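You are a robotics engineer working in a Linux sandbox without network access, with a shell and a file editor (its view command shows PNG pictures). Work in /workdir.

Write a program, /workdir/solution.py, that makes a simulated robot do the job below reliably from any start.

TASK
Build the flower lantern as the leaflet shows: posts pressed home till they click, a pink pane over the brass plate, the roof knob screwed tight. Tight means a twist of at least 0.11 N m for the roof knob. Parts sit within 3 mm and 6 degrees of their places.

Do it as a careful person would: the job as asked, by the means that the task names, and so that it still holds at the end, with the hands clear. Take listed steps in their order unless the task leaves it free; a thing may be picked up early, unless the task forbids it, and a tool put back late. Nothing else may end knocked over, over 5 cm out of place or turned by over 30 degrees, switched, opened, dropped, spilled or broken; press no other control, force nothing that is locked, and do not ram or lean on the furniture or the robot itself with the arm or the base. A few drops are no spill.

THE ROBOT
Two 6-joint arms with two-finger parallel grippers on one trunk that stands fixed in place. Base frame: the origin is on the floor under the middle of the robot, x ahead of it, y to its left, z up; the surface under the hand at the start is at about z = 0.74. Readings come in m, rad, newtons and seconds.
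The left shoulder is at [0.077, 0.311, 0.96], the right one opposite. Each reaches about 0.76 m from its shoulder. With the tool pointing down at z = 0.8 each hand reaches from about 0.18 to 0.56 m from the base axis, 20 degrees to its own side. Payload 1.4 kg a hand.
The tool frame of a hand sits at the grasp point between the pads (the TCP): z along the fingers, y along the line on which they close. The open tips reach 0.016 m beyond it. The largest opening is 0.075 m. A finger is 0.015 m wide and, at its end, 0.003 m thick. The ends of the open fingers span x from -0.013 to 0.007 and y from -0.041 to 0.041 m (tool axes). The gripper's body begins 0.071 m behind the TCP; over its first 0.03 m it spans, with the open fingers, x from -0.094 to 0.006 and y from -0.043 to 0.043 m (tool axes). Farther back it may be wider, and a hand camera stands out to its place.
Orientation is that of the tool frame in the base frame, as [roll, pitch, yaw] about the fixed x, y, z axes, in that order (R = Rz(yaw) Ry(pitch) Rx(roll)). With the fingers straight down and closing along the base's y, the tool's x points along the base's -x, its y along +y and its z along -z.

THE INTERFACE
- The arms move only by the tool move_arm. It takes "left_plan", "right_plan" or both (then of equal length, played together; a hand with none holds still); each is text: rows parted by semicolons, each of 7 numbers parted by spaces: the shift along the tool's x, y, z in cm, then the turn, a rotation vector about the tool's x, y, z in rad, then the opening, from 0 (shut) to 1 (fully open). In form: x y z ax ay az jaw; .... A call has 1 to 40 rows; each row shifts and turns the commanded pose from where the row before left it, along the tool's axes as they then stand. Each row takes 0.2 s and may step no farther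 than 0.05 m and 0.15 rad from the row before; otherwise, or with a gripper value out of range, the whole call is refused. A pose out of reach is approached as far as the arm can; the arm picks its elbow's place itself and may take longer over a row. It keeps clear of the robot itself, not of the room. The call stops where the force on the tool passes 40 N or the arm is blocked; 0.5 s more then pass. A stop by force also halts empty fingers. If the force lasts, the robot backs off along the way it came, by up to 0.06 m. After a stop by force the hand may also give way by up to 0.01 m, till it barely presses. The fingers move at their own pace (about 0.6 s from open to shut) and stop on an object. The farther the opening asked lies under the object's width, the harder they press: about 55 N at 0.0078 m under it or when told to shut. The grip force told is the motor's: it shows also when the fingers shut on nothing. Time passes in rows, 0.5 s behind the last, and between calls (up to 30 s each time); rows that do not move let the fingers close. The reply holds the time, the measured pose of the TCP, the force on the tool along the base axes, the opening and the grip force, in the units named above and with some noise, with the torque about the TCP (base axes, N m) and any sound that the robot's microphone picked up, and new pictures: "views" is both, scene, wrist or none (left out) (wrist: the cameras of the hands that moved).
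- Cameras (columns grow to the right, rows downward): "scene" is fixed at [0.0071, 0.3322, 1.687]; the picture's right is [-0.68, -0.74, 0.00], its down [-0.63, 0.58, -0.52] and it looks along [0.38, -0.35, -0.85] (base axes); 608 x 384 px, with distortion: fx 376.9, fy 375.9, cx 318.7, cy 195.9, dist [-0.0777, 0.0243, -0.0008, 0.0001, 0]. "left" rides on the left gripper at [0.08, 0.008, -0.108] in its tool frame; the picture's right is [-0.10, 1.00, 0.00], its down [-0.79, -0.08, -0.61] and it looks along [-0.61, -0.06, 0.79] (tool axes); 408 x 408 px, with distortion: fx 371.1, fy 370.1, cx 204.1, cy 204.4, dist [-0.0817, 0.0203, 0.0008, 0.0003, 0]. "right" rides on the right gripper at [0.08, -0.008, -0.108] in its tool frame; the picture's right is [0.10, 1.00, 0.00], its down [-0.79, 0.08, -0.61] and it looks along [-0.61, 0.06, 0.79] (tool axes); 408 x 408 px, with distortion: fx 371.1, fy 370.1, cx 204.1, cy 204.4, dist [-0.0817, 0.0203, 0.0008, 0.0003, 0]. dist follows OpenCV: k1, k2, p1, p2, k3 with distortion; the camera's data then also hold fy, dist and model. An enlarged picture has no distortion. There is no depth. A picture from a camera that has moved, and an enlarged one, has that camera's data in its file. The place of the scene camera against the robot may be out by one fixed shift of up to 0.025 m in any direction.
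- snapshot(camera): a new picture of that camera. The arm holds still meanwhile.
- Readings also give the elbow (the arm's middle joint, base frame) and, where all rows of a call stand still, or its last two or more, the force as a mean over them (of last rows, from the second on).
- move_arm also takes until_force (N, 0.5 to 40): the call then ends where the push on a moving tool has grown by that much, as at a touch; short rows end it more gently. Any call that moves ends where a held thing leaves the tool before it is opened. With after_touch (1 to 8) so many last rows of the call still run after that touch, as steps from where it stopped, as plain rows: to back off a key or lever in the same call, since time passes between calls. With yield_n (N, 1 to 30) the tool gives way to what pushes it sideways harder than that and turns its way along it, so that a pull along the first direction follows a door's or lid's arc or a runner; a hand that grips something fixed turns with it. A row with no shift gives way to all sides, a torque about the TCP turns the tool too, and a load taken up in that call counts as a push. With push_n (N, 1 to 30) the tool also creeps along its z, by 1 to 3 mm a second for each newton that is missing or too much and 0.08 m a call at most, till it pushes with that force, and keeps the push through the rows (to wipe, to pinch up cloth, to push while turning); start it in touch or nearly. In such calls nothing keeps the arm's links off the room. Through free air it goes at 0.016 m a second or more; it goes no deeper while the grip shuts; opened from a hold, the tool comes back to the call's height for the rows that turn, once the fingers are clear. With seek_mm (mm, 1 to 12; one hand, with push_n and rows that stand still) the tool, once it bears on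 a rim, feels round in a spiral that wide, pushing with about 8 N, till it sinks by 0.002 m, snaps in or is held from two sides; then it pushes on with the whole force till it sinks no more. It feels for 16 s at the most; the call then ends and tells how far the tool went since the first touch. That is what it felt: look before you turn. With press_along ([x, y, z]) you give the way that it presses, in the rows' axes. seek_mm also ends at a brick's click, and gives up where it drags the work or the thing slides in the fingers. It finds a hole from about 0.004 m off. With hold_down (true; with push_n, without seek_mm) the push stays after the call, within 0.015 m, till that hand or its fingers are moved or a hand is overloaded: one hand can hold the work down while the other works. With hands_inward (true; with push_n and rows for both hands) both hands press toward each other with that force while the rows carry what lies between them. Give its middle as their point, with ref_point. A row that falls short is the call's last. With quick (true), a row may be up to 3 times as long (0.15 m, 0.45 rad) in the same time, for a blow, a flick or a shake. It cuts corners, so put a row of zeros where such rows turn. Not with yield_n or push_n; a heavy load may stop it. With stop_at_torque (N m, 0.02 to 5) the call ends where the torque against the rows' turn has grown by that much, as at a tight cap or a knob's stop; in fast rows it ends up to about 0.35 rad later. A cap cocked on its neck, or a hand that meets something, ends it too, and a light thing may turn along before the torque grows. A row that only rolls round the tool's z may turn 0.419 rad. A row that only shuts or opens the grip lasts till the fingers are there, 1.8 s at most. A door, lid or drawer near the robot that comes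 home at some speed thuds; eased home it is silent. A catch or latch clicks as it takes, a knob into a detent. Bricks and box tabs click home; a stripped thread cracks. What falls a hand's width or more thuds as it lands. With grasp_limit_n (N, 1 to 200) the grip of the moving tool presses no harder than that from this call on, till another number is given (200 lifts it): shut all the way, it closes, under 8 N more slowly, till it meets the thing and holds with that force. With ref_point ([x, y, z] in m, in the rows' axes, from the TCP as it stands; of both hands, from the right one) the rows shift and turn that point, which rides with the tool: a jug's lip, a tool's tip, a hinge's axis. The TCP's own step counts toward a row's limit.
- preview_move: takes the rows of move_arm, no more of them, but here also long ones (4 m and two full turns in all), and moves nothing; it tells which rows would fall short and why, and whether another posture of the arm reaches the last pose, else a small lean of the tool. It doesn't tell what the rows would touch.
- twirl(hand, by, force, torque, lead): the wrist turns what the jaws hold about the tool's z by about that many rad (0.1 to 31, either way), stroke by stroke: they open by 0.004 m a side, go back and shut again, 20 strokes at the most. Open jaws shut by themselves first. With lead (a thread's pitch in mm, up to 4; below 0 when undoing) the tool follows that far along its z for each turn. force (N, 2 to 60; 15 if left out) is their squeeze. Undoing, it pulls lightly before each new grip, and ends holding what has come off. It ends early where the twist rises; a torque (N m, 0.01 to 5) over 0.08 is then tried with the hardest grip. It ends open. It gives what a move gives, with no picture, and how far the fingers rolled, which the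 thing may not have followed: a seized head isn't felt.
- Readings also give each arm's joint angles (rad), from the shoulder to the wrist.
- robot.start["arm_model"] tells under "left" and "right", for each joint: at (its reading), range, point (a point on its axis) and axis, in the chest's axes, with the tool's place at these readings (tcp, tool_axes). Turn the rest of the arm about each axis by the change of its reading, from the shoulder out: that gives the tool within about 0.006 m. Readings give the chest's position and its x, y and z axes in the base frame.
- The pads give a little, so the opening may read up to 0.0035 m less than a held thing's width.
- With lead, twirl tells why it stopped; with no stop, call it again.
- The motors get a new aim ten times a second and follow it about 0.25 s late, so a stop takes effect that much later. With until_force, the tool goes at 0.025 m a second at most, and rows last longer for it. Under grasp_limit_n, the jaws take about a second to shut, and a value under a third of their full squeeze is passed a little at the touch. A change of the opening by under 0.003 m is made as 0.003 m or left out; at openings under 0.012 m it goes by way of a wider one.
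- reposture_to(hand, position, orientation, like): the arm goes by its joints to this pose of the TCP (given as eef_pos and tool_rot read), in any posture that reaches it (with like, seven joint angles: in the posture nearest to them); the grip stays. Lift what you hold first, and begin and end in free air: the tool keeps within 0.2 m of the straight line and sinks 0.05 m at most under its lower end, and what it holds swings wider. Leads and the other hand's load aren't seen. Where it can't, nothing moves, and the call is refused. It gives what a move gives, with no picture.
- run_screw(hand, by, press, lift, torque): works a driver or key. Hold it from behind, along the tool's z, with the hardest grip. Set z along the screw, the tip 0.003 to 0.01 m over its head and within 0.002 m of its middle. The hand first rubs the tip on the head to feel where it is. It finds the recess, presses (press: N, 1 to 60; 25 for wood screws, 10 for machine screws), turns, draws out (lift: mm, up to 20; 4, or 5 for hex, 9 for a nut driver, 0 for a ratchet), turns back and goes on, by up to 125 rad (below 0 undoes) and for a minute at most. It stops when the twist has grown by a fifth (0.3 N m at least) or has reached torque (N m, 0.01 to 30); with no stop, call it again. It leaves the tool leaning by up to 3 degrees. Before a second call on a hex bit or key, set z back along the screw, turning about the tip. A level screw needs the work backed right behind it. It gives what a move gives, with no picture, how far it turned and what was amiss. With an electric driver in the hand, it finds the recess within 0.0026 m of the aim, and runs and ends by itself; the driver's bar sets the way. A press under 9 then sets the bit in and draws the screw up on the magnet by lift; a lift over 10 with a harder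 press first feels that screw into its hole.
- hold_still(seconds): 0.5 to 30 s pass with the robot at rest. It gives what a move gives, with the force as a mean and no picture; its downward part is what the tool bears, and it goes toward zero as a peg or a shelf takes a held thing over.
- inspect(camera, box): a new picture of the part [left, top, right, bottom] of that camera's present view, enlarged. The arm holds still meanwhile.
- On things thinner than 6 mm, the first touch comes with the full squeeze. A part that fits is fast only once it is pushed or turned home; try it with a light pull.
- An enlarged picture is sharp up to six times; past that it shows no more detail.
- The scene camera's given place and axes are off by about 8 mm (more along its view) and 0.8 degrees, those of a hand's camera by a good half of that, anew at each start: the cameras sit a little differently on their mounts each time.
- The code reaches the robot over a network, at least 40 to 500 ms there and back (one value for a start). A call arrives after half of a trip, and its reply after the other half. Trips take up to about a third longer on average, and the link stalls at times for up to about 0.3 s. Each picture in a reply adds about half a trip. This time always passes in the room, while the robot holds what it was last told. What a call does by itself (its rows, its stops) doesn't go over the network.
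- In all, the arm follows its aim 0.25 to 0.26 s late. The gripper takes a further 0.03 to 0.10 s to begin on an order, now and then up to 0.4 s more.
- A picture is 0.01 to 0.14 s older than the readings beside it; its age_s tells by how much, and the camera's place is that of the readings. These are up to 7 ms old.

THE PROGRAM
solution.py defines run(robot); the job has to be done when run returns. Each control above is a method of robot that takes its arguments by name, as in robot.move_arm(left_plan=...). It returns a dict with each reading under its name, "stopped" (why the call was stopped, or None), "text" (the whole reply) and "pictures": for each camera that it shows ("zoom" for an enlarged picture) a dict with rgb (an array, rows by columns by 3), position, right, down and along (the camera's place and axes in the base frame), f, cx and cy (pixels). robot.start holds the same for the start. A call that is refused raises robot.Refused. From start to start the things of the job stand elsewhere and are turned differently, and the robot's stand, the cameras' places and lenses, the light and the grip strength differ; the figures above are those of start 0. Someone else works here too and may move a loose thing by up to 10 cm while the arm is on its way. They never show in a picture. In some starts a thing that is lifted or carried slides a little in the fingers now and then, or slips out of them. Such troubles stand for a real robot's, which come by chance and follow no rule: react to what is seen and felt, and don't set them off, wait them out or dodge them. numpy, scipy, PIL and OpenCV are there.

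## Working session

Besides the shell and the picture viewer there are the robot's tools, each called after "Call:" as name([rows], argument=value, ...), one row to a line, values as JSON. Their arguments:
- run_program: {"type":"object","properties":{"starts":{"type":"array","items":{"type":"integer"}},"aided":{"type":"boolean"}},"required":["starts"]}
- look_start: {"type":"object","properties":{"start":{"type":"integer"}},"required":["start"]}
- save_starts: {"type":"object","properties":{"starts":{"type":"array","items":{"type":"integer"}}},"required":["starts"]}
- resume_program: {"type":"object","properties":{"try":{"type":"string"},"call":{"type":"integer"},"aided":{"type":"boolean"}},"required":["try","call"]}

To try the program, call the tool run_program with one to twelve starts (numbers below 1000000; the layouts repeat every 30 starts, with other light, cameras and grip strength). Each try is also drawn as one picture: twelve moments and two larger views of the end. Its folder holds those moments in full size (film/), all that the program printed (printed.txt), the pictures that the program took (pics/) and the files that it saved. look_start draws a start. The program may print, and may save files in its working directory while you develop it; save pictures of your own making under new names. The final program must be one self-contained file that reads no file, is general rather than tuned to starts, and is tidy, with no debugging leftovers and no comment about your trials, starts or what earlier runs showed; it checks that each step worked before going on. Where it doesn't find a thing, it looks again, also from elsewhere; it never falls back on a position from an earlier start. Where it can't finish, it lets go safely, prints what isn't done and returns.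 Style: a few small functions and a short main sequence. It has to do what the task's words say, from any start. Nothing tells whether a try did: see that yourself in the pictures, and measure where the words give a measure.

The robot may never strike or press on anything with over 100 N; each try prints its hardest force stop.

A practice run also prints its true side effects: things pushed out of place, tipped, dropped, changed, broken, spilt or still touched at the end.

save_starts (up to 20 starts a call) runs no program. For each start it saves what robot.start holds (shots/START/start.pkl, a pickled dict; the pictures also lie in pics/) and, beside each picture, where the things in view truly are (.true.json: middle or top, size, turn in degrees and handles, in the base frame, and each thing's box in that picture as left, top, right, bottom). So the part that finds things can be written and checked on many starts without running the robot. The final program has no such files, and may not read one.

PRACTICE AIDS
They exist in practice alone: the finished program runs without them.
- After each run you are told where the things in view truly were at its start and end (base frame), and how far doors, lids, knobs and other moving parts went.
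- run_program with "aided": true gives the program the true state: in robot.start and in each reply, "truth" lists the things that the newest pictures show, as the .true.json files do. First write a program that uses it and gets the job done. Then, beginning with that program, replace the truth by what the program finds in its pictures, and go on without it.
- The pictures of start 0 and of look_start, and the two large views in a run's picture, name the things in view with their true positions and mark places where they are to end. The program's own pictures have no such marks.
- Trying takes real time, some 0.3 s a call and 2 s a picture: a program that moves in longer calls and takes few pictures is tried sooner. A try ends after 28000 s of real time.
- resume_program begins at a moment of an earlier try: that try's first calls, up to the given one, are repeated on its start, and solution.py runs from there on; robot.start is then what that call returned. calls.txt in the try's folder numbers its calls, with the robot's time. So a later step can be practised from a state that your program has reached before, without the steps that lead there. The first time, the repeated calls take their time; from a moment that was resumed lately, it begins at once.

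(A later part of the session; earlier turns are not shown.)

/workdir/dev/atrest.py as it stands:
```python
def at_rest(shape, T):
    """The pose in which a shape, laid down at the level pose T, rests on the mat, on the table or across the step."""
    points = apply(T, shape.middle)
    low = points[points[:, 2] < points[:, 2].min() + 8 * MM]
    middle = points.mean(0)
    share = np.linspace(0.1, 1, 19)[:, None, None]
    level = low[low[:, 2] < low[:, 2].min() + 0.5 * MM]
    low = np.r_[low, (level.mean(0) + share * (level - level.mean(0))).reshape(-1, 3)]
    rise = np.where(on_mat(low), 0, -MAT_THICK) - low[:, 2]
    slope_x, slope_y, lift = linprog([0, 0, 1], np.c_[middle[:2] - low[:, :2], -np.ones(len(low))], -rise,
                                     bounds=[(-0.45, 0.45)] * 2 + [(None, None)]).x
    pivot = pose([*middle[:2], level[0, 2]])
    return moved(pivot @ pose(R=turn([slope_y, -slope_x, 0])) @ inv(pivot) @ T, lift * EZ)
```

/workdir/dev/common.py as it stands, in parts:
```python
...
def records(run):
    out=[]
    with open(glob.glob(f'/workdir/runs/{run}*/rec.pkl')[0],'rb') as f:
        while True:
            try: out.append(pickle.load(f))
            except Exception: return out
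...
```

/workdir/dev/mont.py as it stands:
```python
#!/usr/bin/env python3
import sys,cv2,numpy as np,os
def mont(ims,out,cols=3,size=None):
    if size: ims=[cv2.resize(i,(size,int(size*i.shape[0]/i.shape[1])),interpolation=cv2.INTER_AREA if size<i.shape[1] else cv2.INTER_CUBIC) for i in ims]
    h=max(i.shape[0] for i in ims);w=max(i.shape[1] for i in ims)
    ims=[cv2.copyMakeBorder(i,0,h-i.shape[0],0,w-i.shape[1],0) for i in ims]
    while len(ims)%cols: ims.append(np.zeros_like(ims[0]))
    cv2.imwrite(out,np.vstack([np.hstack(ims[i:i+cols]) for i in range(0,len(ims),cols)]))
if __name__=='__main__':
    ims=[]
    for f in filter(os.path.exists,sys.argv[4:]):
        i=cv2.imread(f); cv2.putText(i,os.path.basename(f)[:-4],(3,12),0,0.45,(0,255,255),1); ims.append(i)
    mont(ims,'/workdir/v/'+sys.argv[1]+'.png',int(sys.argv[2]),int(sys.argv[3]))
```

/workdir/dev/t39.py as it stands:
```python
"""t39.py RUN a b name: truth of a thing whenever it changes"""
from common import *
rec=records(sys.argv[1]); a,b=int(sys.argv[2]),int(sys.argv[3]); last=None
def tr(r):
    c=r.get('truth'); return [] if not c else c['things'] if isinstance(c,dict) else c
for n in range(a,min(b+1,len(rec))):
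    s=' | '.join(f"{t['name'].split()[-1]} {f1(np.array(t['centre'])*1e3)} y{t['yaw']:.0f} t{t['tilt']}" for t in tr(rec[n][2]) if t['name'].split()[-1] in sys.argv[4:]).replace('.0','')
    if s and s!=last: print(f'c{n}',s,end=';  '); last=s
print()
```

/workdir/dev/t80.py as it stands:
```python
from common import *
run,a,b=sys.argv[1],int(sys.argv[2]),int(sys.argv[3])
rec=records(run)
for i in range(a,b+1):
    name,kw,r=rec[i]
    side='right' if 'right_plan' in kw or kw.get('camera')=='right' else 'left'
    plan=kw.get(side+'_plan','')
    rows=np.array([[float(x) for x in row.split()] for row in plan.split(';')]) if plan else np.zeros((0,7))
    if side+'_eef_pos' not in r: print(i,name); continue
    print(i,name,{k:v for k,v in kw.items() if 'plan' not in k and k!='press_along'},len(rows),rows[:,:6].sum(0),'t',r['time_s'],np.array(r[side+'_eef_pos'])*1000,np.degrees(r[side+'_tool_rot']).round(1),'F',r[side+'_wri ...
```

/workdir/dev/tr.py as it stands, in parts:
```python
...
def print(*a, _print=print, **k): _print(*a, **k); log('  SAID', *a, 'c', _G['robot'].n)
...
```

Call:
run_program(starts=[420,421,422,424,428,430,432,433,438,439,442,447], aided=true)

```text
start 420: the program ran to its end; ended at 1164 s after 726 calls; force stops 0; side effects: none; picture: runs/055_start420/film.png
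truly, at the start (base frame, m): candle cup middle [0.41, 0.149, 0.758], turned -1.0 degrees; battery candle middle [0.332, -0.229, 0.778], turned -48.0 degrees; flower pane middle [0.536, -0.252, 0.797], turned 0.0 degrees; flower pane middle [0.536, -0.312, 0.797], turned 0.0 degrees; flower pane middle [0.536, -0.432, 0.797], turned 0.0 degrees; flower pane middle [0.536, -0.372, 0.797], turned 0.0 degrees; top frame middle [0.419, 0.28, 0.753], turned 48.0 degrees; lantern roof middle [0.338, -0.39, 0.783], turned -120.0 degrees; lantern post middle [0.553, 0.23, 0.807], turned -90.0 degrees; lantern post middle [0.553, 0.17, 0.807], turned -90.0 degrees; lantern post middle [0.553, 0.11, 0.807], turned -90.0 degrees; lantern post middle [0.553, 0.05, 0.807], turned -90.0 degrees; roof knob middle [0.627, -0.238, 0.754], turned -126.0 degrees; lantern base middle [0.493, -0.1, 0.763], turned -90.0 degrees; work board middle [0.448, -0.1, 0.753], turned -90.0 degrees
truly, at the end (base frame, m): flower pane middle [0.413, -0.118, 0.821], turned 91.0 degrees; flower pane middle [0.369, -0.165, 0.821], turned 1.0 degrees; flower pane middle [0.322, -0.121, 0.821], turned 91.0 degrees; top frame middle [0.368, -0.12, 0.878], turned 90.0 degrees; lantern roof middle [0.368, -0.12, 0.911], turned -91.0 degrees; lantern post middle [0.322, -0.076, 0.821], turned -179.0 degrees; lantern post middle [0.324, -0.166, 0.821], turned -179.0 degrees; lantern post middle [0.412, -0.073, 0.821], turned -178.0 degrees; lantern post middle [0.414, -0.163, 0.821], turned -178.0 degrees; roof knob middle [0.368, -0.12, 0.952], turned -172.0 degrees; lantern base middle [0.368, -0.119, 0.763], turned -89.0 degrees; work board middle [0.448, -0.1, 0.753], turned -90.0 degrees
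Trying again, as the candle is not where it was.
The lantern is built.

start 421: the program ran to its end; ended at 1108 s after 684 calls; force stops 0; side effects: none; picture: runs/055_start421/film.png
truly, at the start (base frame, m): candle cup middle [0.607, -0.073, 0.756], turned -61.0 degrees; battery candle middle [0.328, -0.216, 0.778], turned -164.0 degrees; flower pane middle [0.536, -0.252, 0.797], turned 0.0 degrees; flower pane middle [0.536, -0.312, 0.797], turned 0.0 degrees; flower pane middle [0.536, -0.432, 0.797], turned 0.0 degrees; flower pane middle [0.536, -0.372, 0.797], turned 0.0 degrees; top frame middle [0.361, 0.099, 0.753], turned -159.0 degrees; lantern roof middle [0.368, -0.341, 0.783], turned -84.0 degrees; lantern post middle [0.553, 0.23, 0.807], turned -90.0 degrees; lantern post middle [0.553, 0.17, 0.807], turned -90.0 degrees; lantern post middle [0.553, 0.11, 0.807], turned -90.0 degrees; lantern post middle [0.553, 0.05, 0.807], turned -90.0 degrees; roof knob middle [0.313, -0.092, 0.762], turned -133.0 degrees; work board middle [0.448, -0.1, 0.753], turned -90.0 degrees; lantern base middle [0.493, -0.1, 0.763], turned -90.0 degrees; lantern leaflet middle [0.759, -0.18, 0.873], turned -93.0 degrees
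truly, at the end (base frame, m): flower pane middle [0.371, -0.06, 0.821], turned -1.0 degrees; top frame middle [0.369, -0.106, 0.878], turned 88.0 degrees; lantern roof middle [0.37, -0.106, 0.911], turned -93.0 degrees; lantern post middle [0.325, -0.06, 0.821], turned 179.0 degrees; lantern post middle [0.415, -0.061, 0.821], turned 179.0 degrees; roof knob middle [0.37, -0.106, 0.952], turned -107.0 degrees; lantern base middle [0.369, -0.106, 0.763], turned -91.0 degrees; work board middle [0.448, -0.1, 0.753], turned -90.0 degrees
The lantern is built.

start 422: the program ran to its end; ended at 1345 s after 758 calls; force stops 0; side effects: none; picture: runs/055_start422/film.png
truly, at the start (base frame, m): candle cup middle [0.462, 0.228, 0.758], turned 154.0 degrees; battery candle middle [0.316, 0.151, 0.778], turned 46.0 degrees; flower pane middle [0.536, -0.052, 0.797], turned 0.0 degrees; flower pane middle [0.536, -0.112, 0.797], turned 0.0 degrees; flower pane middle [0.536, -0.232, 0.797], turned 0.0 degrees; flower pane middle [0.536, -0.172, 0.797], turned 0.0 degrees; top frame middle [0.439, 0.407, 0.753], turned -127.0 degrees; lantern roof middle [0.359, -0.249, 0.783], turned 128.0 degrees; lantern post middle [0.553, 0.43, 0.807], turned -90.0 degrees; lantern post middle [0.553, 0.37, 0.807], turned -90.0 degrees; lantern post middle [0.553, 0.31, 0.807], turned -90.0 degrees; lantern post middle [0.553, 0.25, 0.807], turned -90.0 degrees; roof knob middle [0.281, -0.096, 0.754], turned -101.0 degrees; lantern base middle [0.493, 0.1, 0.763], turned -90.0 degrees; work board middle [0.448, 0.1, 0.753], turned -90.0 degrees
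truly, at the end (base frame, m): flower pane middle [0.368, -0.07, 0.821], turned -1.0 degrees; flower pane middle [0.366, -0.161, 0.821], turned -1.0 degrees; flower pane middle [0.322, -0.114, 0.821], turned 89.0 degrees; lantern roof middle [0.367, -0.116, 0.911], turned 87.0 degrees; lantern post middle [0.322, -0.07, 0.821], turned 179.0 degrees; lantern post middle [0.321, -0.16, 0.821], turned 179.0 degrees; lantern post middle [0.412, -0.071, 0.821], turned 179.0 degrees; lantern post middle [0.411, -0.161, 0.821], turned -91.0 degrees; roof knob middle [0.367, -0.116, 0.952], turned -89.0 degrees; lantern base middle [0.367, -0.116, 0.763], turned -91.0 degrees
Trying again, as the roof is not where it was.
The lantern is built.

start 424: the program ran to its end; ended at 1158 s after 686 calls; force stops 0; side effects: none; picture: runs/055_start424/film.png
truly, at the start (base frame, m): battery candle middle [0.503, 0.356, 0.778], turned -146.0 degrees; flower pane middle [0.536, -0.152, 0.797], turned 0.0 degrees; flower pane middle [0.536, -0.212, 0.797], turned 0.0 degrees; flower pane middle [0.536, -0.332, 0.797], turned 0.0 degrees; flower pane middle [0.536, -0.272, 0.797], turned 0.0 degrees; top frame middle [0.35, 0.334, 0.753], turned 138.0 degrees; lantern roof middle [0.33, -0.275, 0.783], turned 171.0 degrees; lantern post middle [0.553, 0.33, 0.807], turned -90.0 degrees; lantern post middle [0.553, 0.27, 0.807], turned -90.0 degrees; lantern post middle [0.553, 0.21, 0.807], turned -90.0 degrees; lantern post middle [0.553, 0.15, 0.807], turned -90.0 degrees; roof knob middle [0.282, -0.126, 0.754], turned -133.0 degrees
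truly, at the end (base frame, m): flower pane middle [0.413, -0.129, 0.821], turned 89.0 degrees; flower pane middle [0.368, -0.173, 0.821], turned -1.0 degrees; flower pane middle [0.322, -0.127, 0.821], turned 89.0 degrees; top frame middle [0.368, -0.128, 0.878], turned 88.0 degrees; lantern roof middle [0.368, -0.128, 0.911], turned 177.0 degrees; lantern post middle [0.323, -0.083, 0.821], turned 179.0 degrees; lantern post middle [0.322, -0.172, 0.821], turned 179.0 degrees; lantern post middle [0.412, -0.174, 0.821], turned -91.0 degrees; roof knob middle [0.368, -0.128, 0.952], turned -16.0 degrees; lantern base middle [0.368, -0.128, 0.763], turned -91.0 degrees
The lantern is built.

start 428: the program ran to its end; ended at 1373 s after 744 calls; force stops 0; side effects: none; picture: runs/055_start428/film.png
truly, at the start (base frame, m): candle cup middle [0.377, -0.038, 0.758], turned 8.0 degrees; battery candle middle [0.51, 0.174, 0.778], turned 6.0 degrees; flower pane middle [0.536, -0.202, 0.797], turned 0.0 degrees; flower pane middle [0.536, -0.262, 0.797], turned 0.0 degrees; flower pane middle [0.536, -0.382, 0.797], turned 0.0 degrees; flower pane middle [0.536, -0.322, 0.797], turned 0.0 degrees; top frame middle [0.341, 0.229, 0.753], turned 44.0 degrees; lantern roof middle [0.354, -0.347, 0.783], turned 147.0 degrees; lantern post middle [0.553, 0.28, 0.807], turned -90.0 degrees; lantern post middle [0.553, 0.22, 0.807], turned -90.0 degrees; lantern post middle [0.553, 0.16, 0.807], turned -90.0 degrees; lantern post middle [0.553, 0.1, 0.807], turned -90.0 degrees; roof knob middle [0.328, 0.03, 0.762], turned 11.0 degrees
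truly, at the end (base frame, m): flower pane middle [0.412, -0.152, 0.821], turned 89.0 degrees; flower pane middle [0.367, -0.195, 0.821], turned -1.0 degrees; flower pane middle [0.322, -0.15, 0.821], turned 89.0 degrees; top frame middle [0.367, -0.151, 0.878], turned -2.0 degrees; lantern roof middle [0.367, -0.151, 0.911], turned 177.0 degrees; lantern post middle [0.323, -0.105, 0.821], turned 179.0 degrees; lantern post middle [0.321, -0.195, 0.821], turned 178.0 degrees; lantern post middle [0.411, -0.197, 0.821], turned 179.0 degrees; roof knob middle [0.367, -0.151, 0.952], turned 83.0 degrees; lantern base middle [0.367, -0.151, 0.763], turned -91.0 degrees
The lantern is built.

start 430: the program ran to its end; ended at 1320 s after 768 calls; force stops 0; side effects: none; picture: runs/055_start430/film.png
truly, at the start (base frame, m): candle cup middle [0.288, -0.077, 0.758], turned -70.0 degrees; battery candle middle [0.418, 0.143, 0.778], turned 136.0 degrees; flower pane middle [0.486, -0.252, 0.797], turned 0.0 degrees; flower pane middle [0.486, -0.312, 0.797], turned 0.0 degrees; flower pane middle [0.486, -0.432, 0.797], turned 0.0 degrees; flower pane middle [0.486, -0.372, 0.797], turned 0.0 degrees; top frame middle [0.304, 0.139, 0.753], turned 91.0 degrees; lantern roof middle [0.323, -0.273, 0.783], turned 143.0 degrees; lantern post middle [0.503, 0.23, 0.807], turned -90.0 degrees; lantern post middle [0.503, 0.17, 0.807], turned -90.0 degrees; lantern post middle [0.503, 0.11, 0.807], turned -90.0 degrees; lantern post middle [0.503, 0.05, 0.807], turned -90.0 degrees; roof knob middle [0.593, -0.188, 0.754], turned 170.0 degrees; lantern base middle [0.443, -0.1, 0.763], turned -90.0 degrees; work board middle [0.398,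 -0.1, 0.753], turned -90.0 degrees
truly, at the end (base frame, m): battery candle middle [0.319, -0.076, 0.806], turned 122.0 degrees; flower pane middle [0.363, -0.075, 0.821], turned 89.0 degrees; flower pane middle [0.318, -0.121, 0.821], turned -1.0 degrees; flower pane middle [0.273, -0.075, 0.821], turned 89.0 degrees; top frame middle [0.318, -0.076, 0.878], turned 89.0 degrees; lantern roof middle [0.318, -0.076, 0.911], turned 177.0 degrees; lantern post middle [0.274, -0.03, 0.821], turned 179.0 degrees; lantern post middle [0.272, -0.12, 0.821], turned 179.0 degrees; lantern post middle [0.364, -0.031, 0.821], turned 179.0 degrees; lantern post middle [0.362, -0.121, 0.821], turned 179.0 degrees; roof knob middle [0.318, -0.076, 0.952], turned -150.0 degrees; work board middle [0.398, -0.1, 0.753], turned -90.0 degrees; lantern base middle [0.318, -0.075, 0.763], turned -91.0 degrees
Trying again, as the knob is not where it was.
The lantern is built.

start 432: the program ran to its end; ended at 1143 s after 692 calls; force stops 0; side effects: none; picture: runs/055_start432/film.png
truly, at the start (base frame, m): candle cup middle [0.454, 0.024, 0.758], turned 173.0 degrees; flower pane middle [0.536, -0.252, 0.797], turned 0.0 degrees; flower pane middle [0.536, -0.312, 0.797], turned 0.0 degrees; flower pane middle [0.536, -0.432, 0.797], turned 0.0 degrees; flower pane middle [0.536, -0.372, 0.797], turned 0.0 degrees; top frame middle [0.369, 0.204, 0.753], turned 146.0 degrees; lantern roof middle [0.379, -0.488, 0.782], turned -176.0 degrees; lantern post middle [0.553, 0.23, 0.807], turned -90.0 degrees; lantern post middle [0.553, 0.17, 0.807], turned -90.0 degrees; lantern post middle [0.553, 0.11, 0.807], turned -90.0 degrees; lantern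 post middle [0.553, 0.05, 0.807], turned -90.0 degrees; roof knob middle [0.308, -0.018, 0.762], turned 90.0 degrees; lantern base middle [0.493, -0.1, 0.763], turned -90.0 degrees; work board middle [0.448, -0.1, 0.753], turned -90.0 degrees
truly, at the end (base frame, m): flower pane middle [0.413, -0.159, 0.821], turned 91.0 degrees; flower pane middle [0.369, -0.205, 0.821], turned 1.0 degrees; flower pane middle [0.323, -0.161, 0.821], turned 91.0 degrees; top frame middle [0.368, -0.161, 0.878], turned -180.0 degrees; lantern roof middle [0.368, -0.161, 0.911], turned 179.0 degrees; lantern post middle [0.322, -0.116, 0.821], turned -179.0 degrees; lantern post middle [0.323, -0.206, 0.821], turned -180.0 degrees; lantern post middle [0.413, -0.205, 0.821], turned -179.0 degrees; roof knob middle [0.368, -0.161, 0.952], turned 164.0 degrees; lantern base middle [0.368, -0.161, 0.763], turned -89.0 degrees; work board middle [0.448, -0.1, 0.753], turned -90.0 degrees
The lantern is built.

start 433: the program ran to its end; ended at 1495 s after 948 calls; force stops 0; side effects: none; picture: runs/055_start433/film.png
truly, at the start (base frame, m): battery candle middle [0.468, -0.203, 0.778], turned -105.0 degrees; flower pane middle [0.536, -0.252, 0.797], turned 0.0 degrees; flower pane middle [0.536, -0.312, 0.797], turned 0.0 degrees; flower pane middle [0.536, -0.432, 0.797], turned 0.0 degrees; flower pane middle [0.536, -0.372, 0.797], turned 0.0 degrees; top frame middle [0.425, 0.224, 0.753], turned -13.0 degrees; lantern roof middle [0.396, -0.497, 0.781], turned -23.0 degrees; lantern post middle [0.553, 0.23, 0.807], turned -90.0 degrees; lantern post middle [0.553, 0.17, 0.807], turned -90.0 degrees; lantern post middle [0.553, 0.11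, 0.807], turned -90.0 degrees; lantern post middle [0.553, 0.05, 0.807], turned -90.0 degrees; roof knob middle [0.302, -0.036, 0.762], turned 49.0 degrees; lantern base middle [0.493, -0.1, 0.763], turned -90.0 degrees; work board middle [0.448, -0.1, 0.753], turned -90.0 degrees
truly, at the end (base frame, m): flower pane middle [0.413, -0.124, 0.821], turned 89.0 degrees; flower pane middle [0.367, -0.169, 0.821], turned -1.0 degrees; flower pane middle [0.323, -0.122, 0.821], turned 89.0 degrees; top frame middle [0.368, -0.124, 0.878], turned -2.0 degrees; lantern roof middle [0.368, -0.124, 0.911], turned -3.0 degrees; lantern post middle [0.324, -0.078, 0.821], turned 179.0 degrees; lantern post middle [0.322, -0.168, 0.821], turned 180.0 degrees; lantern post middle [0.412, -0.17, 0.821], turned -91.0 degrees; roof knob middle [0.368, -0.124, 0.952], turned 122.0 degrees; lantern base middle [0.368, -0.124, 0.763], turned -91.0 degrees; work board middle [0.448, -0.1, 0.753], turned -90.0 degrees
Trying again, as the right arm fell short.
Trying again, as the base is not where it was.
The lantern is built.

start 438: the program ran to its end; ended at 1132 s after 633 calls; force stops 0; side effects: none; picture: runs/055_start438/film.png
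truly, at the start (base frame, m): candle cup middle [0.607, -0.212, 0.756], turned -153.0 degrees; battery candle middle [0.386, -0.211, 0.778], turned -77.0 degrees; flower pane middle [0.536, -0.352, 0.797], turned 0.0 degrees; flower pane middle [0.536, -0.412, 0.797], turned 0.0 degrees; flower pane middle [0.536, -0.532, 0.797], turned 0.0 degrees; flower pane middle [0.536, -0.472, 0.797], turned 0.0 degrees; top frame middle [0.381, 0.159, 0.753], turned -99.0 degrees; lantern roof middle [0.387, -0.528, 0.783], turned -91.0 degrees; lantern post middle [0.553, 0.13, 0.807], turned -90.0 degrees; lantern post middle [0.553, 0.07, 0.807], turned -90.0 degrees; lantern post middle [0.553, 0.01, 0.807], turned -90.0 degrees; lantern post middle [0.553, -0.05, 0.807], turned -90.0 degrees; roof knob middle [0.367, -0.368, 0.762], turned 61.0 degrees; work board middle [0.448, -0.2, 0.753], turned -90.0 degrees; lantern base middle [0.493, -0.2, 0.763], turned -90.0 degrees
truly, at the end (base frame, m): candle cup middle [0.369, -0.117, 0.782], turned -154.0 degrees; battery candle middle [0.37, -0.117, 0.806], turned -78.0 degrees; flower pane middle [0.414, -0.118, 0.821], turned 88.0 degrees; flower pane middle [0.371, -0.072, 0.821], turned -2.0 degrees; flower pane middle [0.368, -0.162, 0.821], turned -2.0 degrees; flower pane middle [0.324, -0.115, 0.821], turned 88.0 degrees; lantern roof middle [0.369, -0.118, 0.911], turned -94.0 degrees; lantern post middle [0.325, -0.071, 0.821], turned 178.0 degrees; lantern post middle [0.322, -0.161, 0.821], turned 178.0 degrees; lantern post middle [0.415, -0.074, 0.821], turned 178.0 degrees; lantern post middle [0.412, -0.164, 0.821], turned -91.0 degrees; roof knob middle [0.369, -0.118, 0.952], turned -153.0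 degrees; work board middle [0.448, -0.2, 0.753], turned -90.0 degrees; lantern base middle [0.369, -0.117, 0.763], turned -92.0 degrees
The lantern is built.

start 439: the program ran to its end; ended at 1478 s after 800 calls; force stops 0; side effects: none; picture: runs/055_start439/film.png
truly, at the start (base frame, m): candle cup middle [0.465, 0.02, 0.758], turned 1.0 degrees; battery candle middle [0.513, 0.324, 0.758], turned -179.0 degrees; flower pane middle [0.536, -0.252, 0.797], turned 0.0 degrees; flower pane middle [0.536, -0.312, 0.797], turned 0.0 degrees; flower pane middle [0.536, -0.432, 0.797], turned 0.0 degrees; flower pane middle [0.536, -0.372, 0.797], turned 0.0 degrees; top frame middle [0.37, 0.263, 0.753], turned 176.0 degrees; lantern roof middle [0.372, -0.416, 0.783], turned -167.0 degrees; lantern post middle [0.553, 0.23, 0.807], turned -90.0 degrees; lantern post middle [0.553, 0.17, 0.807], turned -90.0 degrees; lantern post middle [0.553, 0.11, 0.807], turned -90.0 degrees; lantern post middle [0.553, 0.05, 0.807], turned -90.0 degrees; roof knob middle [0.363, -0.062, 0.762], turned 83.0 degrees; lantern base middle [0.493, -0.1, 0.763], turned -90.0 degrees; work board middle [0.448, -0.1, 0.753], turned -90.0 degrees
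truly, at the end (base frame, m): flower pane middle [0.369, -0.081, 0.821], turned 1.0 degrees; flower pane middle [0.37, -0.17, 0.821], turned 1.0 degrees; flower pane middle [0.324, -0.127, 0.821], turned 91.0 degrees; top frame middle [0.524, -0.018, 0.761], turned 167.0 degrees; lantern roof middle [0.367, -0.122, 0.908], turned -23.0 degrees; lantern post middle [0.323, -0.082, 0.821], turned -179.0 degrees; lantern post middle [0.325, -0.172, 0.821], turned -179.0 degrees; lantern post middle [0.413, -0.08, 0.821], turned -179.0 degrees; lantern post middle [0.415, -0.17, 0.821], turned 91.0 degrees; roof knob middle [0.367, -0.122, 0.953], turned -136.0 degrees; lantern base middle [0.369, -0.126, 0.763], turned -89.0 degrees; work board middle [0.448, -0.1, 0.753], turned -90.0 degrees
Trying again, as the roof is not where it was.
Trying again, as the knob or the roof has come out of its place.
Trying again, as the knob or the roof has come out of its place.
Trying again, as the knob or the roof has come out of its place.
Stopped, as the knob or the roof has come out of its place. Not done: knob.

start 442: the program ran to its end; ended at 1224 s after 738 calls; force stops 0; side effects: none; picture: runs/055_start442/film.png
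truly, at the start (base frame, m): candle cup middle [0.286, 0.102, 0.755], turned 60.0 degrees; battery candle middle [0.404, 0.138, 0.778], turned 54.0 degrees; flower pane middle [0.536, -0.252, 0.797], turned 0.0 degrees; flower pane middle [0.536, -0.312, 0.797], turned 0.0 degrees; flower pane middle [0.536, -0.432, 0.797], turned 0.0 degrees; flower pane middle [0.536, -0.372, 0.797], turned 0.0 degrees; top frame middle [0.367, 0.271, 0.753], turned 1.0 degrees; lantern roof middle [0.341, -0.439, 0.783], turned 98.0 degrees; lantern post middle [0.553, 0.23, 0.807], turned -90.0 degrees; lantern post middle [0.553, 0.17, 0.807], turned -90.0 degrees; lantern post middle [0.553, 0.11, 0.807], turned -90.0 degrees; lantern post middle [0.553, 0.05, 0.807], turned -90.0 degrees; roof knob middle [0.615, -0.153, 0.754], turned 63.0 degrees; lantern base middle [0.493, -0.1, 0.763], turned -90.0 degrees; work board middle [0.448, -0.1, 0.753], turned -90.0 degrees
truly, at the end (base frame, m): flower pane middle [0.412, -0.163, 0.821], turned 90.0 degrees; flower pane middle [0.367, -0.209, 0.821], turned 0.0 degrees; flower pane middle [0.323, -0.163, 0.821], turned 90.0 degrees; top frame middle [0.367, -0.163, 0.878], turned -1.0 degrees; lantern roof middle [0.368, -0.163, 0.911], turned 88.0 degrees; lantern post middle [0.322, -0.118, 0.821], turned 180.0 degrees; lantern post middle [0.322, -0.208, 0.821], turned 180.0 degrees; lantern post middle [0.412, -0.208, 0.821], turned 90.0 degrees; roof knob middle [0.368, -0.163, 0.952], turned 134.0 degrees; lantern base middle [0.367, -0.163, 0.763], turned -90.0 degrees; work board middle [0.448, -0.1, 0.753], turned -90.0 degrees
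The lantern is built.

start 447: the program ran to its end; ended at 1026 s after 670 calls; force stops 0; side effects: none; picture: runs/055_start447/film.png
truly, at the start (base frame, m): battery candle middle [0.378, 0.122, 0.778], turned 176.0 degrees; flower pane middle [0.486, -0.252, 0.797], turned 0.0 degrees; flower pane middle [0.486, -0.312, 0.797], turned 0.0 degrees; flower pane middle [0.486, -0.432, 0.797], turned 0.0 degrees; flower pane middle [0.486, -0.372, 0.797], turned 0.0 degrees; top frame middle [0.393, 0.264, 0.753], turned 110.0 degrees; lantern roof middle [0.318, -0.276, 0.783], turned 29.0 degrees; lantern post middle [0.503, 0.23, 0.807], turned -90.0 degrees; lantern post middle [0.503, 0.17, 0.807], turned -90.0 degrees; lantern post middle [0.503, 0.11, 0.807], turned -90.0 degrees; lantern post middle [0.503, 0.05, 0.807], turned -90.0 degrees; roof knob middle [0.454, -0.212, 0.762], turned -123.0 degrees; lantern base middle [0.443, -0.1, 0.763], turned -90.0 degrees; work board middle [0.398, -0.1, 0.753], turned -90.0 degrees
truly, at the end (base frame, m): battery candle middle [0.318, -0.071, 0.806], turned 160.0 degrees; flower pane middle [0.362, -0.071, 0.821], turned 90.0 degrees; flower pane middle [0.317, -0.026, 0.821], turned 0.0 degrees; flower pane middle [0.317, -0.116, 0.821], turned 0.0 degrees; flower pane middle [0.272, -0.071, 0.821], turned 90.0 degrees; top frame middle [0.318, -0.071, 0.878], turned 89.0 degrees; lantern roof middle [0.318, -0.071, 0.911], turned -2.0 degrees; lantern post middle [0.273, -0.026, 0.821], turned 180.0 degrees; lantern post middle [0.272, -0.116, 0.821], turned 180.0 degrees; lantern post middle [0.363, -0.026, 0.821], turned 179.0 degrees; lantern post middle [0.362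, -0.116, 0.821], turned 180.0 degrees; roof knob middle [0.318, -0.071, 0.952], turned -66.0 degrees; work board middle [0.398, -0.1, 0.753], turned -90.0 degrees; lantern base middle [0.318, -0.071, 0.763], turned -90.0 degrees
The lantern is built.
```

```bash
cd /workdir/dev; ./sm 055_start439 | cut -c1-220 | tail -32; ./lg 055_start439 "##### frame" 75 190
```

```text
#cup c47 [r10.0] cup;[l*50.0][r10.0] cand;
#setting c119 [l10.0][r10.0] base;
#posts c159 [l*30.0][r10.0] post;[r15.0](snap)[l20.0](snap) post;[l20.0] post;[r15.0](snap)[l10.0] post;[r15.0](snap)
#panes c355 [r10.0] pane;[r10.0] pane;[r10.0] pane;[r10.0] pane;
#frame c520 [l20.0] fram;[r10.0]
  SAID Trying again, as the roof is not where it was. c 562
  FIND ['roof'] c 562
  located roof lead .31 1.20 3 -101.9,-292.5,31.0 lean .1 yaw 13.9
  located roof lead .50 1.20 16 -101.9,-292.5,31.0 lean 0 yaw 13.9
#frame c598  fram;[r10.0] roof;
#knob c624 [r0]
  SAID Trying again, as the knob or the roof has come out of its place. c 651
  FIND ['knob', 'roof', 'base'] c 651
  located base lead 1.00 1.00 3 -125.3,-24.4,11.8 lean .2 yaw -1.0
  located roof lead 1.00 1.00 6 on frame -127.1,-22.5,155.8 lean .3 yaw -1.7
  located knob lead .92 .41 9 on roof -127.3,-22.5,205.6 lean .5 yaw -1.7[r10.0] roof;
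#knob c693 [r0]
  SAID Trying again, as the knob or the roof has come out of its place. c 706
  FIND ['knob', 'roof', 'base'] c 706
  located base lead .27 .97 3 -126.2,-24.5,9.6 lean .4 yaw -3.1
  located roof lead 1.00 1.00 6 on frame -129.5,-24.0,156.7 lean .7 yaw .2
  located knob lead .85 .35 9 on roof -130.1,-23.8,205.1 lean .3 yaw .2
  located base lead 1.00 1.00 22 -123.7,-25.7,11.9 lean 1.0 yaw 1.1 roof;
#knob c754 [r0]
  SAID Trying again, as the knob or the roof has come out of its place. c 765
  FIND ['knob', 'roof', 'base'] c 765
  located base lead 1.00 1.00 3 -127.0,-24.4,11.4 lean .5 yaw -.8
  located roof lead 1.00 1.00 6 on frame -127.5,-22.8,156.3 lean .2 yaw -.7
  located knob lead .91 .43 9 on roof -127.5,-22.7,204.9 lean .2 yaw -.7 roof;
#knob c785 [r0]
  SAID Stopped, as the knob or the roof has come out of its place. Not done: knob. c 798
END c 800 cpu 535 real 2719
##### frame and roof c 520 cpu 329 real 1939
== frame c 520 t 788.5
  chose left  tilt 20.0 -3.1,46.4,19.4 headings -4.1,.4
  n0522 pick l board 94/101  .4,-.8,0,.1,.1,0
  settled frame .90 0,0,.2,-.6,0,0
  n0530 pick l board 65/69  .7,.4,0,-.1,.1,-.2
  picked True .0282 .3,.1,.1,.1,.1,-.2
  n0534 watch l board 148/154  -.3,.5,.3,-.1,0,0 | base 2/2 0,0,0,0,0,0 | frame 123/136 0,0,0,0,0,0
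  n0544 watch l board 147/150  1.0,0,.5,-.1,.1,.2 | base 1/1 0,0,0,0,0,0 | frame 175/216 0,0,.1,0,0,0
  n0550 watch l board 151/155  0,.4,.1,0,.1,0 | base 2/2 0,0,0,0,0,0 | frame 188/216 0,0,.1,0,0,.1
  aligned -.4,.3,10.5,-.1,.1,.1 4.3,-4.8,-.5
  pushed 5 -.4,0,.4,.1,-.1,0 1.4,-.6,1.0
  pushed 5 -.5,-.3,-1.0,-.1,-.1,-.1 1.1,-3.1,6.1
  n0555 watch l board 138/142  -.8,.8,.2,-.2,-.1,-.1 | base 2/2 0,0,0,0,0,0 | frame 118/137 0,0,0,0,0,0
  entered .5,.5,-.9,0,-.2,0 1.1,-3.1,6.1
  sunk .5,.5,-.9,0,-.2,0 1.1,-3.1,6.1
  n0559 release l board 156/159  -.1,.9,1.0,-.1,.2,0 | base 0/0 0,0,0,0,0,0
  settled frame .91 -.9,-.2,.9,0,.2,.1
  FINAL frame 0,.4,0,0,0,.1
== roof c 559 t 834.3
  chose right  tilt 10.0 -1.6,0,61.0 headings 13.3,.4
  n0561 pick r board 121/142  .1,.2,0,-.2,-.1,.2
  settled roof .19 -3.2,-2.8,-.1,0,-.8,-1.1
  SAID Trying again, as the roof is not where it was. c 562
  FIND ['roof'] c 562
  n0565 look_from r board 113/140  .7,.3,.4,-.1,.2,.2
  n0567 look_from r board 354/402  -.1,.1,.2,-.1,-.1,.1
  n0569 look_from r board 47/59  .6,.3,-.2,-.1,.1,.1
  settled roof .12 1.0,3.6,.2,-.2,.3,-.5
  settled roof .78 .6,-1.8,.4,-.1,0,-2.1
  settled roof .49 2.3,11.2,-2.0,.7,-5.6,-.7
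  settled roof .44 -.8,-1.4,-.9,-1.2,-.3,2.0
  settled roof .54 -3.0,4.9,-.5,-2.1,-.8,1.1
  located roof lead .31 1.20 3 on None -101.9,-292.5,31.0 lean .1 yaw 13.9
  n0572 look_from l board 241/256  .3,-.3,-.2,0,0,0
  n0574 look_from l board 302/303  -.4,.4,0,-.1,-.1,-.2
  n0576 look_from l board 297/304  -.1,.4,.1,-.1,0,-.1
  n0578 look_from l board 436/440  -.1,-.1,-.1,.1,0,0
  n0580 look_from l board 453/462  -.5,.4,-.1,0,-.1,0
  n0582 look_from l board 383/390  -.1,.1,-.2,0,-.1,.1
  n0585 look_from r board 272/294  -.2,.5,-.2,-.1,-.1,0
  n0587 look_from r board 209/237  0,-.3,-.3,0,-.1,.2
  n0589 look_from r board 171/207  0,0,0,-.1,0,.2
  n0591 look_from r board 252/291  -.1,.3,-.1,-.1,-.1,.1
  n0593 look_from r board 282/303  -.3,.4,-.2,-.1,-.1,0
  n0595 look_from r board 294/328  -.5,0,0,0,-.1,-.1
  n0597 look_from r board 280/280  -.7,-.2,-.2,0,-.2,0
  settled roof .11 .1,-.1,0,-.1,.1,-.5
  settled roof .76 .6,-1.8,.4,0,0,-2.1
  settled roof .32 7.6,-4.1,-5.4,4.1,-8.6,1.0
  settled roof .27 -.2,0,.5,-.1,.1,4.0
  settled roof .31 -6.5,2.8,.5,.1,.1,3.9
  located roof lead .50 1.20 16 on None -101.9,-292.5,31.0 lean 0 yaw 13.9
##### frame and roof c 598 cpu 376 real 2093
== frame c 598 t 908.2
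  FINAL frame 0,.4,0,0,0,.1
== roof c 598 t 908.2
  chose right  tilt 10.0 -1.6,0,61.0 headings 13.9,.4
  n0599 pick r board 153/154  .7,.1,.7,-.1,.1,.1
  settled roof .84 0,0,.2,0,.1,-.1
  n0605 pick r board 116/120  -.3,.5,.1,-.1,0,0
  picked True .0269 -.2,-.1,.1,-.3,.1,-.2
  n0609 watch r board 129/149  .6,.4,-.1,-.1,.1,-.1 | frame 0/0 0,0,0,0,0,0 | base 0/0 0,0,0,0,0,0 | roof 115/156 0,0,0,0,0,0
  n0616 watch r board 118/143  -.1,-.4,.4,.1,0,.1 | frame 0/0 0,0,0,0,0,0 | base 0/0 0,0,0,0,0,0 | roof 122/181 0,0,0,0,0,0
  aligned .4,-.2,8.7,-.1,0,-.2 2.4,1.5,-1.4
  pushed 5 -1.2,-.6,.4,-.2,.2,-.1 2.3,1.2,1.0
  pushed 5 -1.6,-.4,-3.4,-.1,.2,-.1 3.3,-.1,6.4
  n0620 watch r board 119/154  -.4,-.4,-.4,0,-.1,.1 | frame 0/0 0,0,0,0,0,0 | base 0/0 0,0,0,0,0,0 | roof 112/155 0,0,0,0,0,0
  entered -1.0,-.8,-2.9,-.1,0,-.2 3.3,-.1,6.4
  sunk -1.0,-.8,-2.9,-.1,0,-.2 3.3,-.1,6.4
  n0624 release r board 213/273  .4,.2,.3,0,.1,-.1 | frame 0/0 0,0,0,0,0,0 | base 0/0 0,0,0,0,0,0
  settled roof .68 -.6,.2,-.2,.1,0,.2
  FINAL roof -1.3,-.8,-2.9,0,-.1,-.1
##### knob c 624 cpu 380 real 2151
  chose right  tilt 0 0,0,28.0 headings 135.5,120.3
```

```bash
cd /workdir/dev; python3 t39.py 055_start439 552 630 frame roof; python3 t80.py 055_start439 556 566; R=../runs/055_start439; python3 mont.py a 3 520 $R/n0555a.jpg $R/n0559a.jpg $R/n0561a.jpg $R/n0565a.jpg $R/n0597a.jpg $R/n0624a.jpg
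```

```text
c552 frame 368,-125,888 y-180 t0 | roof 372,-416,783 y-167 t0;  c553 frame 368,-124,878 y-180 t0 | roof 372,-416,783 y-167 t0;  c554 frame 368,-125,878 y-180 t0 | roof 372,-416,783 y-167 t0;  c556 frame 369,-125,878 y-180 t0 | roof 372,-416,783 y-167 t0;  c561 frame 369,-125,878 y-180 t0 | roof 391,-393,783 y-166 t0;  c605 frame 369,-125,878 y-180 t0 | roof 391,-392,783 y-166 t0;  c607 frame 524,-18,761 y167 t7 | roof 391,-392,800 y-166 t0;  c608 frame 524,-18,761 y167 t7 | roof 365,-125,926 y-179 t0;  c610 frame 524,-18,761 y167 t7 | roof 368,-125,923 y-179 t0;  c611 frame 524,-18,761 y167 t7 | roof 368,-124,921 y-179 t0;  c612 frame 524,-18,761 y167 t7 | roof 369,-124,920 y-179 t0;  c613 frame 524,-18,761 y167 t7 | roof 368,-126,918 y-180 t0;  c614 frame 524,-18,761 y167 t7 | roof 369,-125,920 y-180 t0;  c615 frame 524,-18,761 y167 t7 | roof 368,-125,919 y-180 t0;  c618 frame 524,-18,761 y167 t7 | roof 367,-126,911 y-180 t0;  c619 frame 524,-18,761 y167 t7 | roof 367,-126,908 y-180 t0;  
556 move_arm {} 2 [-0.06 -0.01 -0.16  0.   -0.   -0.  ] t 831.8 [365.9 -80.9 892.4] [-177.8   19.8 -175. ] F [-5.5, 6.0, -0.4] M [0.0, -0.04, 0.02] op 0.0282 None None
557 move_arm {} 1 [0. 0. 0. 0. 0. 0.] t 832.8 [366.6 -81.6 892.5] [-177.8   19.8 -174.9] F [-4.3, 5.4, -1.1] M [0.02, 0.0, -0.01] op 0.0452 None None
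558 move_arm {} 4 [-0.   -0.01 -3.    0.    0.    0.  ] t 834.3 [356.4 -81.3 917.8] [-177.9   19.6 -175.3] F [-0.2, 1.5, -2.4] M [-0.01, 0.02, -0.03] op 0.0452 None None
559 snapshot
560 move_arm {} 21 [ 4.95 50.44 -9.08 -0.04  0.33  0.01] t 840.2 [244.9 419.  991.4] [ 179.8    1.  -174.9] F [-1.3, -1.2, -1.3] M [0.02, -0.06, 0.02] op 0.0452 None None
561 move_arm {} 11 [-7.92 -2.17 15.92 -0.03 -0.16 -0.23] t 843.2 [ 361.6 -419.1  845.9] [-179.4   11.3 -164.1] F [-4.0, 0.6, 1.3] M [0.02, 0.02, 0.06] op 0.0445 None None
562 snapshot
563 move_arm {} 1 [0. 0. 0. 0. 0. 0.] t 844.5 [ 361.7 -419.1  845.9] [-179.4   11.3 -164.1] F [-3.0, 1.3, 0.4] M [0.02, 0.0, 0.07] op 0.0445 None None
564 move_arm {} 4 [-0.1  -0.04 -2.98  0.    0.    0.  ] t 846.0 [ 357.8 -421.5  873.2] [-179.5   11.2 -164.5] F [0.5, 0.4, -1.1] M [0.03, -0.03, -0.03] op 0.0445 None None
565 move_arm {} 8 [ 1.69  1.57 -0.54  0.17 -0.17  0.57] t 848.4 [ 338.9 -406.3  875.1] [-179.6   21.6  162.2] F [3.2, -1.9, 0.3] M [0.01, 0.02, 0.08] op 0.0751 None None
566 snapshot
```

View /workdir/v/a.png

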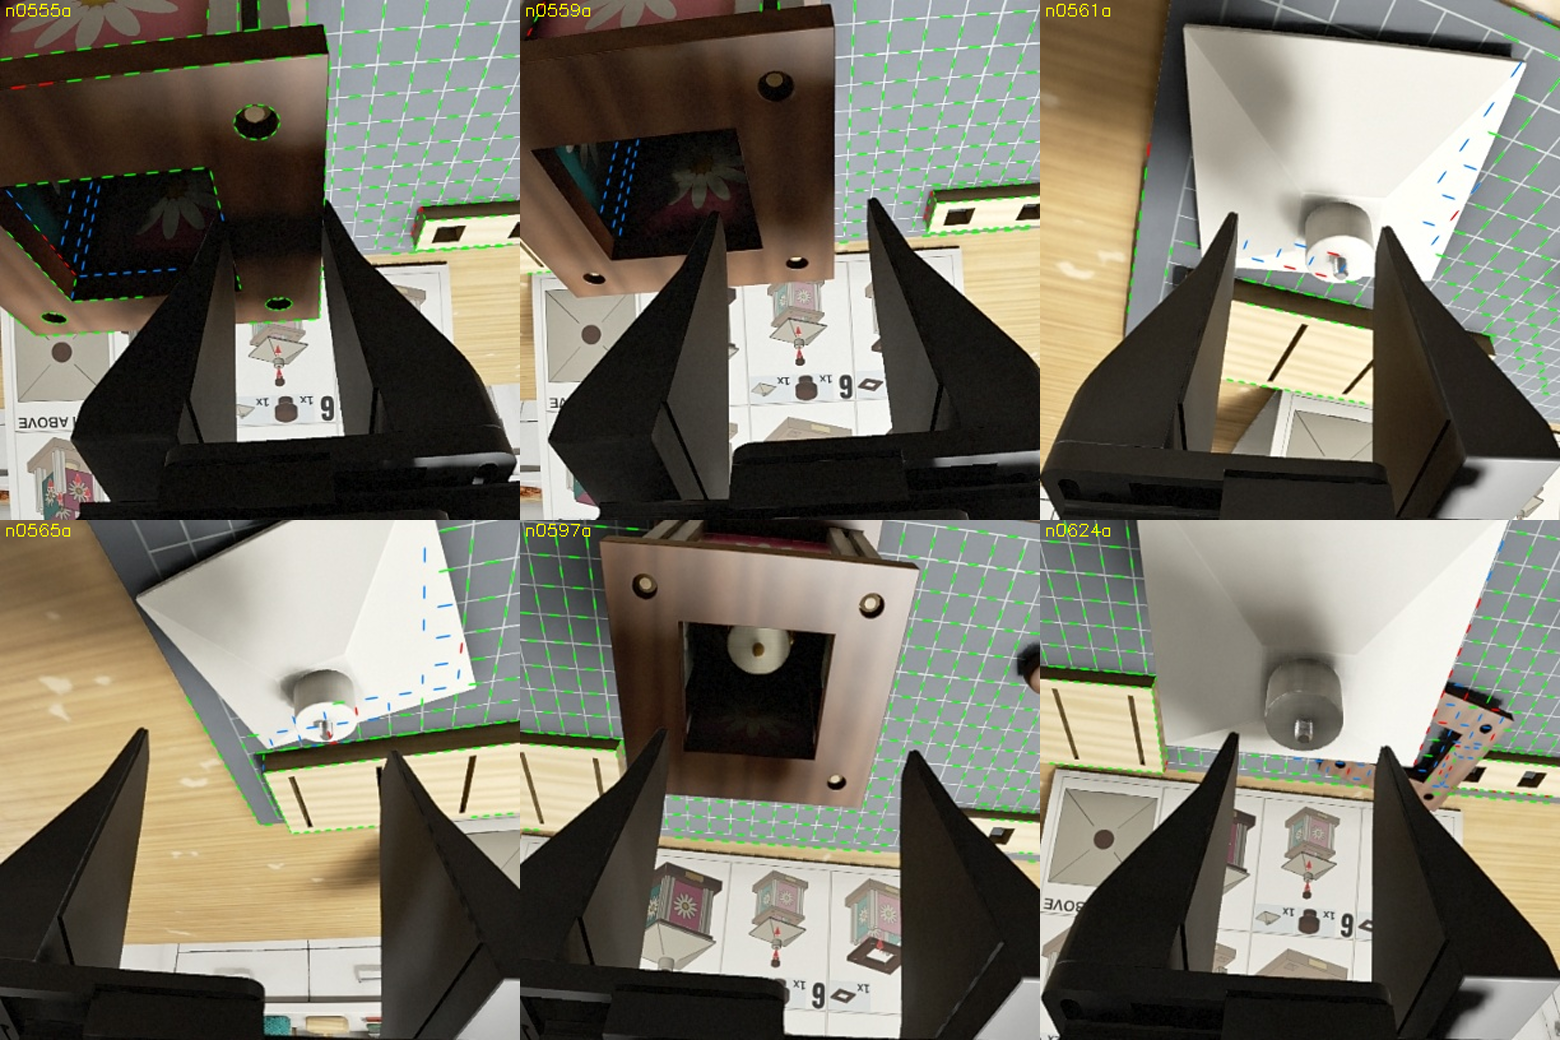

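```bash
cd /workdir/dev; python3 t80.py 055_start439 596 610; sed -n 596,612p ../runs/055_start439/calls.txt | cut -c1-200
```

```text
596 snapshot
597 move_arm {} 6 [-7.01  8.48  1.34 -0.01  0.    0.  ] t 908.2 [ 351.  -107.7  966.4] [ 178.3    0.9 -178.2] F [-3.9, -3.1, -2.4] M [0.07, -0.01, 0.04] op 0.0751 None None
598 snapshot
599 move_arm {} 15 [  3.58 -28.79  10.87   0.01  -0.18  -0.25] t 942.0 [ 380.  -396.1  847.5] [-179.3   11.1 -164.6] F [3.7, -1.0, 0.7] M [0.02, 0.06, -0.04] op 0.0439 None None
600 snapshot
601 move_arm {} 5 [-0.32 -0.1   3.73 -0.   -0.01 -0.01] t 944.1 [ 390.9 -393.7  813.9] [-179.3   11.6 -163.6] F [-3.2, 1.0, 0.8] M [-0.01, 0.02, -0.05] op 0.0439 None None
602 move_arm {} 2 [ 0.14 -0.05  0.33  0.    0.    0.  ] t 945.1 [ 390.8 -395.4  811.7] [-179.3   11.6 -163.7] F [-1.4, 0.5, 2.0] M [-0.03, 0.0, -0.02] op 0.0439 None None
603 move_arm {} 2 [0.09 0.06 0.18 0.   0.   0.  ] t 946.2 [ 390.8 -395.3  809.4] [-179.2   11.6 -163.7] F [-0.2, 0.3, 1.7] M [-0.01, 0.05, 0.0] op 0.0439 None None
604 move_arm {} 2 [0.06 0.05 0.02 0.   0.   0.  ] t 947.2 [ 389.3 -395.1  808.7] [-179.3   11.5 -163.8] F [2.1, -0.4, 0.1] M [0.0, 0.01, 0.03] op 0.0439 None None
605 move_arm {} 1 [0. 0. 0. 0. 0. 0.] t 948.2 [ 390.  -394.9  808.9] [-179.2   11.4 -163.7] F [-3.4, 1.2, 0.6] M [-0.04, -0.02, 0.01] op 0.0269 None None
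606 snapshot
607 move_arm {} 3 [-0.42 -0.03 -1.95 -0.   -0.    0.  ] t 949.7 [ 389.8 -395.6  826.6] [-179.4   11.2 -163.9] F [1.0, -0.4, -3.9] M [-0.05, -0.03, -0.03] op 0.0269 None None
608 move_arm {} 18 [ -4.8   27.06 -11.66   0.01   0.01   0.23] t 954.5 [ 363.3 -122.3  952.9] [ 178.7   11.  -177.1] F [-5.0, -2.3, -3.1] M [0.07, 0.0, 0.02] op 0.0269 None None
609 snapshot
610 move_arm {} 2 [-0.12  0.01  0.44 -0.    0.    0.01] t 956.1 [ 366.2 -122.4  949.3] [ 178.4   10.8 -177.5] F [-2.3, -1.5, -1.3] M [-0.02, 0.08, 0.02] op 0.0269 None None
596 906.1 s snapshot
597 908.2 s move_arm
598 908.4 s snapshot
599 942.0 s move_arm
600 942.1 s snapshot
601 944.1 s move_arm
602 945.1 s move_arm
603 946.2 s move_arm
604 947.2 s move_arm
605 948.2 s move_arm
606 948.4 s snapshot
607 949.7 s move_arm
608 954.5 s move_arm
609 954.6 s snapshot
610 956.1 s move_arm
611 957.4 s move_arm
612 958.4 s move_arm
```

```bash
cd /workdir/dev; python3 t39.py 055_start439 598 612 base post pane knob | tr ';' '\n' | cut -c1-420; python3 - <<'E'
from common import *
rec=records('055_start439')
for i in (606,607): print(i, rec[i][2]['text'][:1500].replace('\n',' / ')); print(rec[i][2].get('truth') and [t for t in (rec[i][2]['truth']['things'] if isinstance(rec[i][2]['truth'],dict) else rec[i][2]['truth']) if 'frame' in t['name']])
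E
ls ../runs/055_start439/film
```

```text
c598 pane 414,-124,821 y90 t0 | pane 369,-80,821 y0 t0 | pane 369,-170,821 y0 t0 | pane 323,-126,821 y90 t0 | post 323,-80,821 y-180 t0 | post 323,-170,821 y-180 t0 | post 413,-80,821 y180 t0 | post 413,-170,821 y90 t0 | knob 390,80,762 y98 t0 | base 368,-125,763 y-90 t0
  c607 pane 414,-124,821 y91 t0 | pane 369,-81,821 y1 t0 | pane 370,-170,821 y1 t0 | pane 324,-127,821 y91 t0 | post 323,-82,821 y-179 t0 | post 325,-172,821 y-179 t0 | post 413,-80,821 y-179 t0 | post 415,-170,821 y91 t0 | knob 390,80,762 y98 t0 | base 369,-126,763 y-89 t0
  
606 taken
[{'name': 'top frame', 'centre': [0.369, -0.125, 0.878], 'size': [0.122, 0.122, 0.011], 'yaw': -180.0, 'tilt': 0, 'foot_top_z': [0.872, 0.883]}]
607 time_s: 949.7 / left_eef_pos: [0.2462, 0.4187, 0.9923] / left_tool_rot: [3.133, 0.006, -3.058] / left_wrist_force: [0.2, 0.5, 0.1] / left_moment: [0.02, 0.0, 0.02] / left_opening: 0.0751 / left_finger_force: 0.0 / left_joint angles: [-0.485, -0.051, 0.0, 1.824, 1.36, 1.578, -0.401] / left_elbow: [0.0659, 0.303, 1.224] / right_eef_pos: [0.3898, -0.3956, 0.8266] / right_tool_rot: [-3.131, 0.196, -2.86] / right_wrist_force: [1.0, -0.4, -3.9] / right_moment: [-0.05, -0.03, -0.03] / right_opening: 0.0269 / right_finger_force: 52.9 / right_joint angles: [-0.262, 0.405, 0.0, 1.957, 0.607, 1.48, -0.534] / right_elbow: [0.18, -0.3319, 1.2031] / right joints allow a turn about the tool's z of: [2.618, -1.571] / chest position: [-0.0, 0.0001, 0.9599] / chest axes: [[1.0, 0.0, 0.0], [0.0, 1.0, 0.0], [0.0, 0.0, 1.0]]
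[{'name': 'top frame', 'centre': [0.524, -0.018, 0.761], 'size': [0.122, 0.122, 0.011], 'yaw': 167.0, 'tilt': 7, 'foot_top_z': [0.748, 0.775]}]
00_0s.png
01_42s.png
02_116s.png
03_175s.png
04_251s.png
05_349s.png
06_490s.png
07_679s.png
08_942s.png
09_1109s.png
10_1299s.png
11_1478s.png
```

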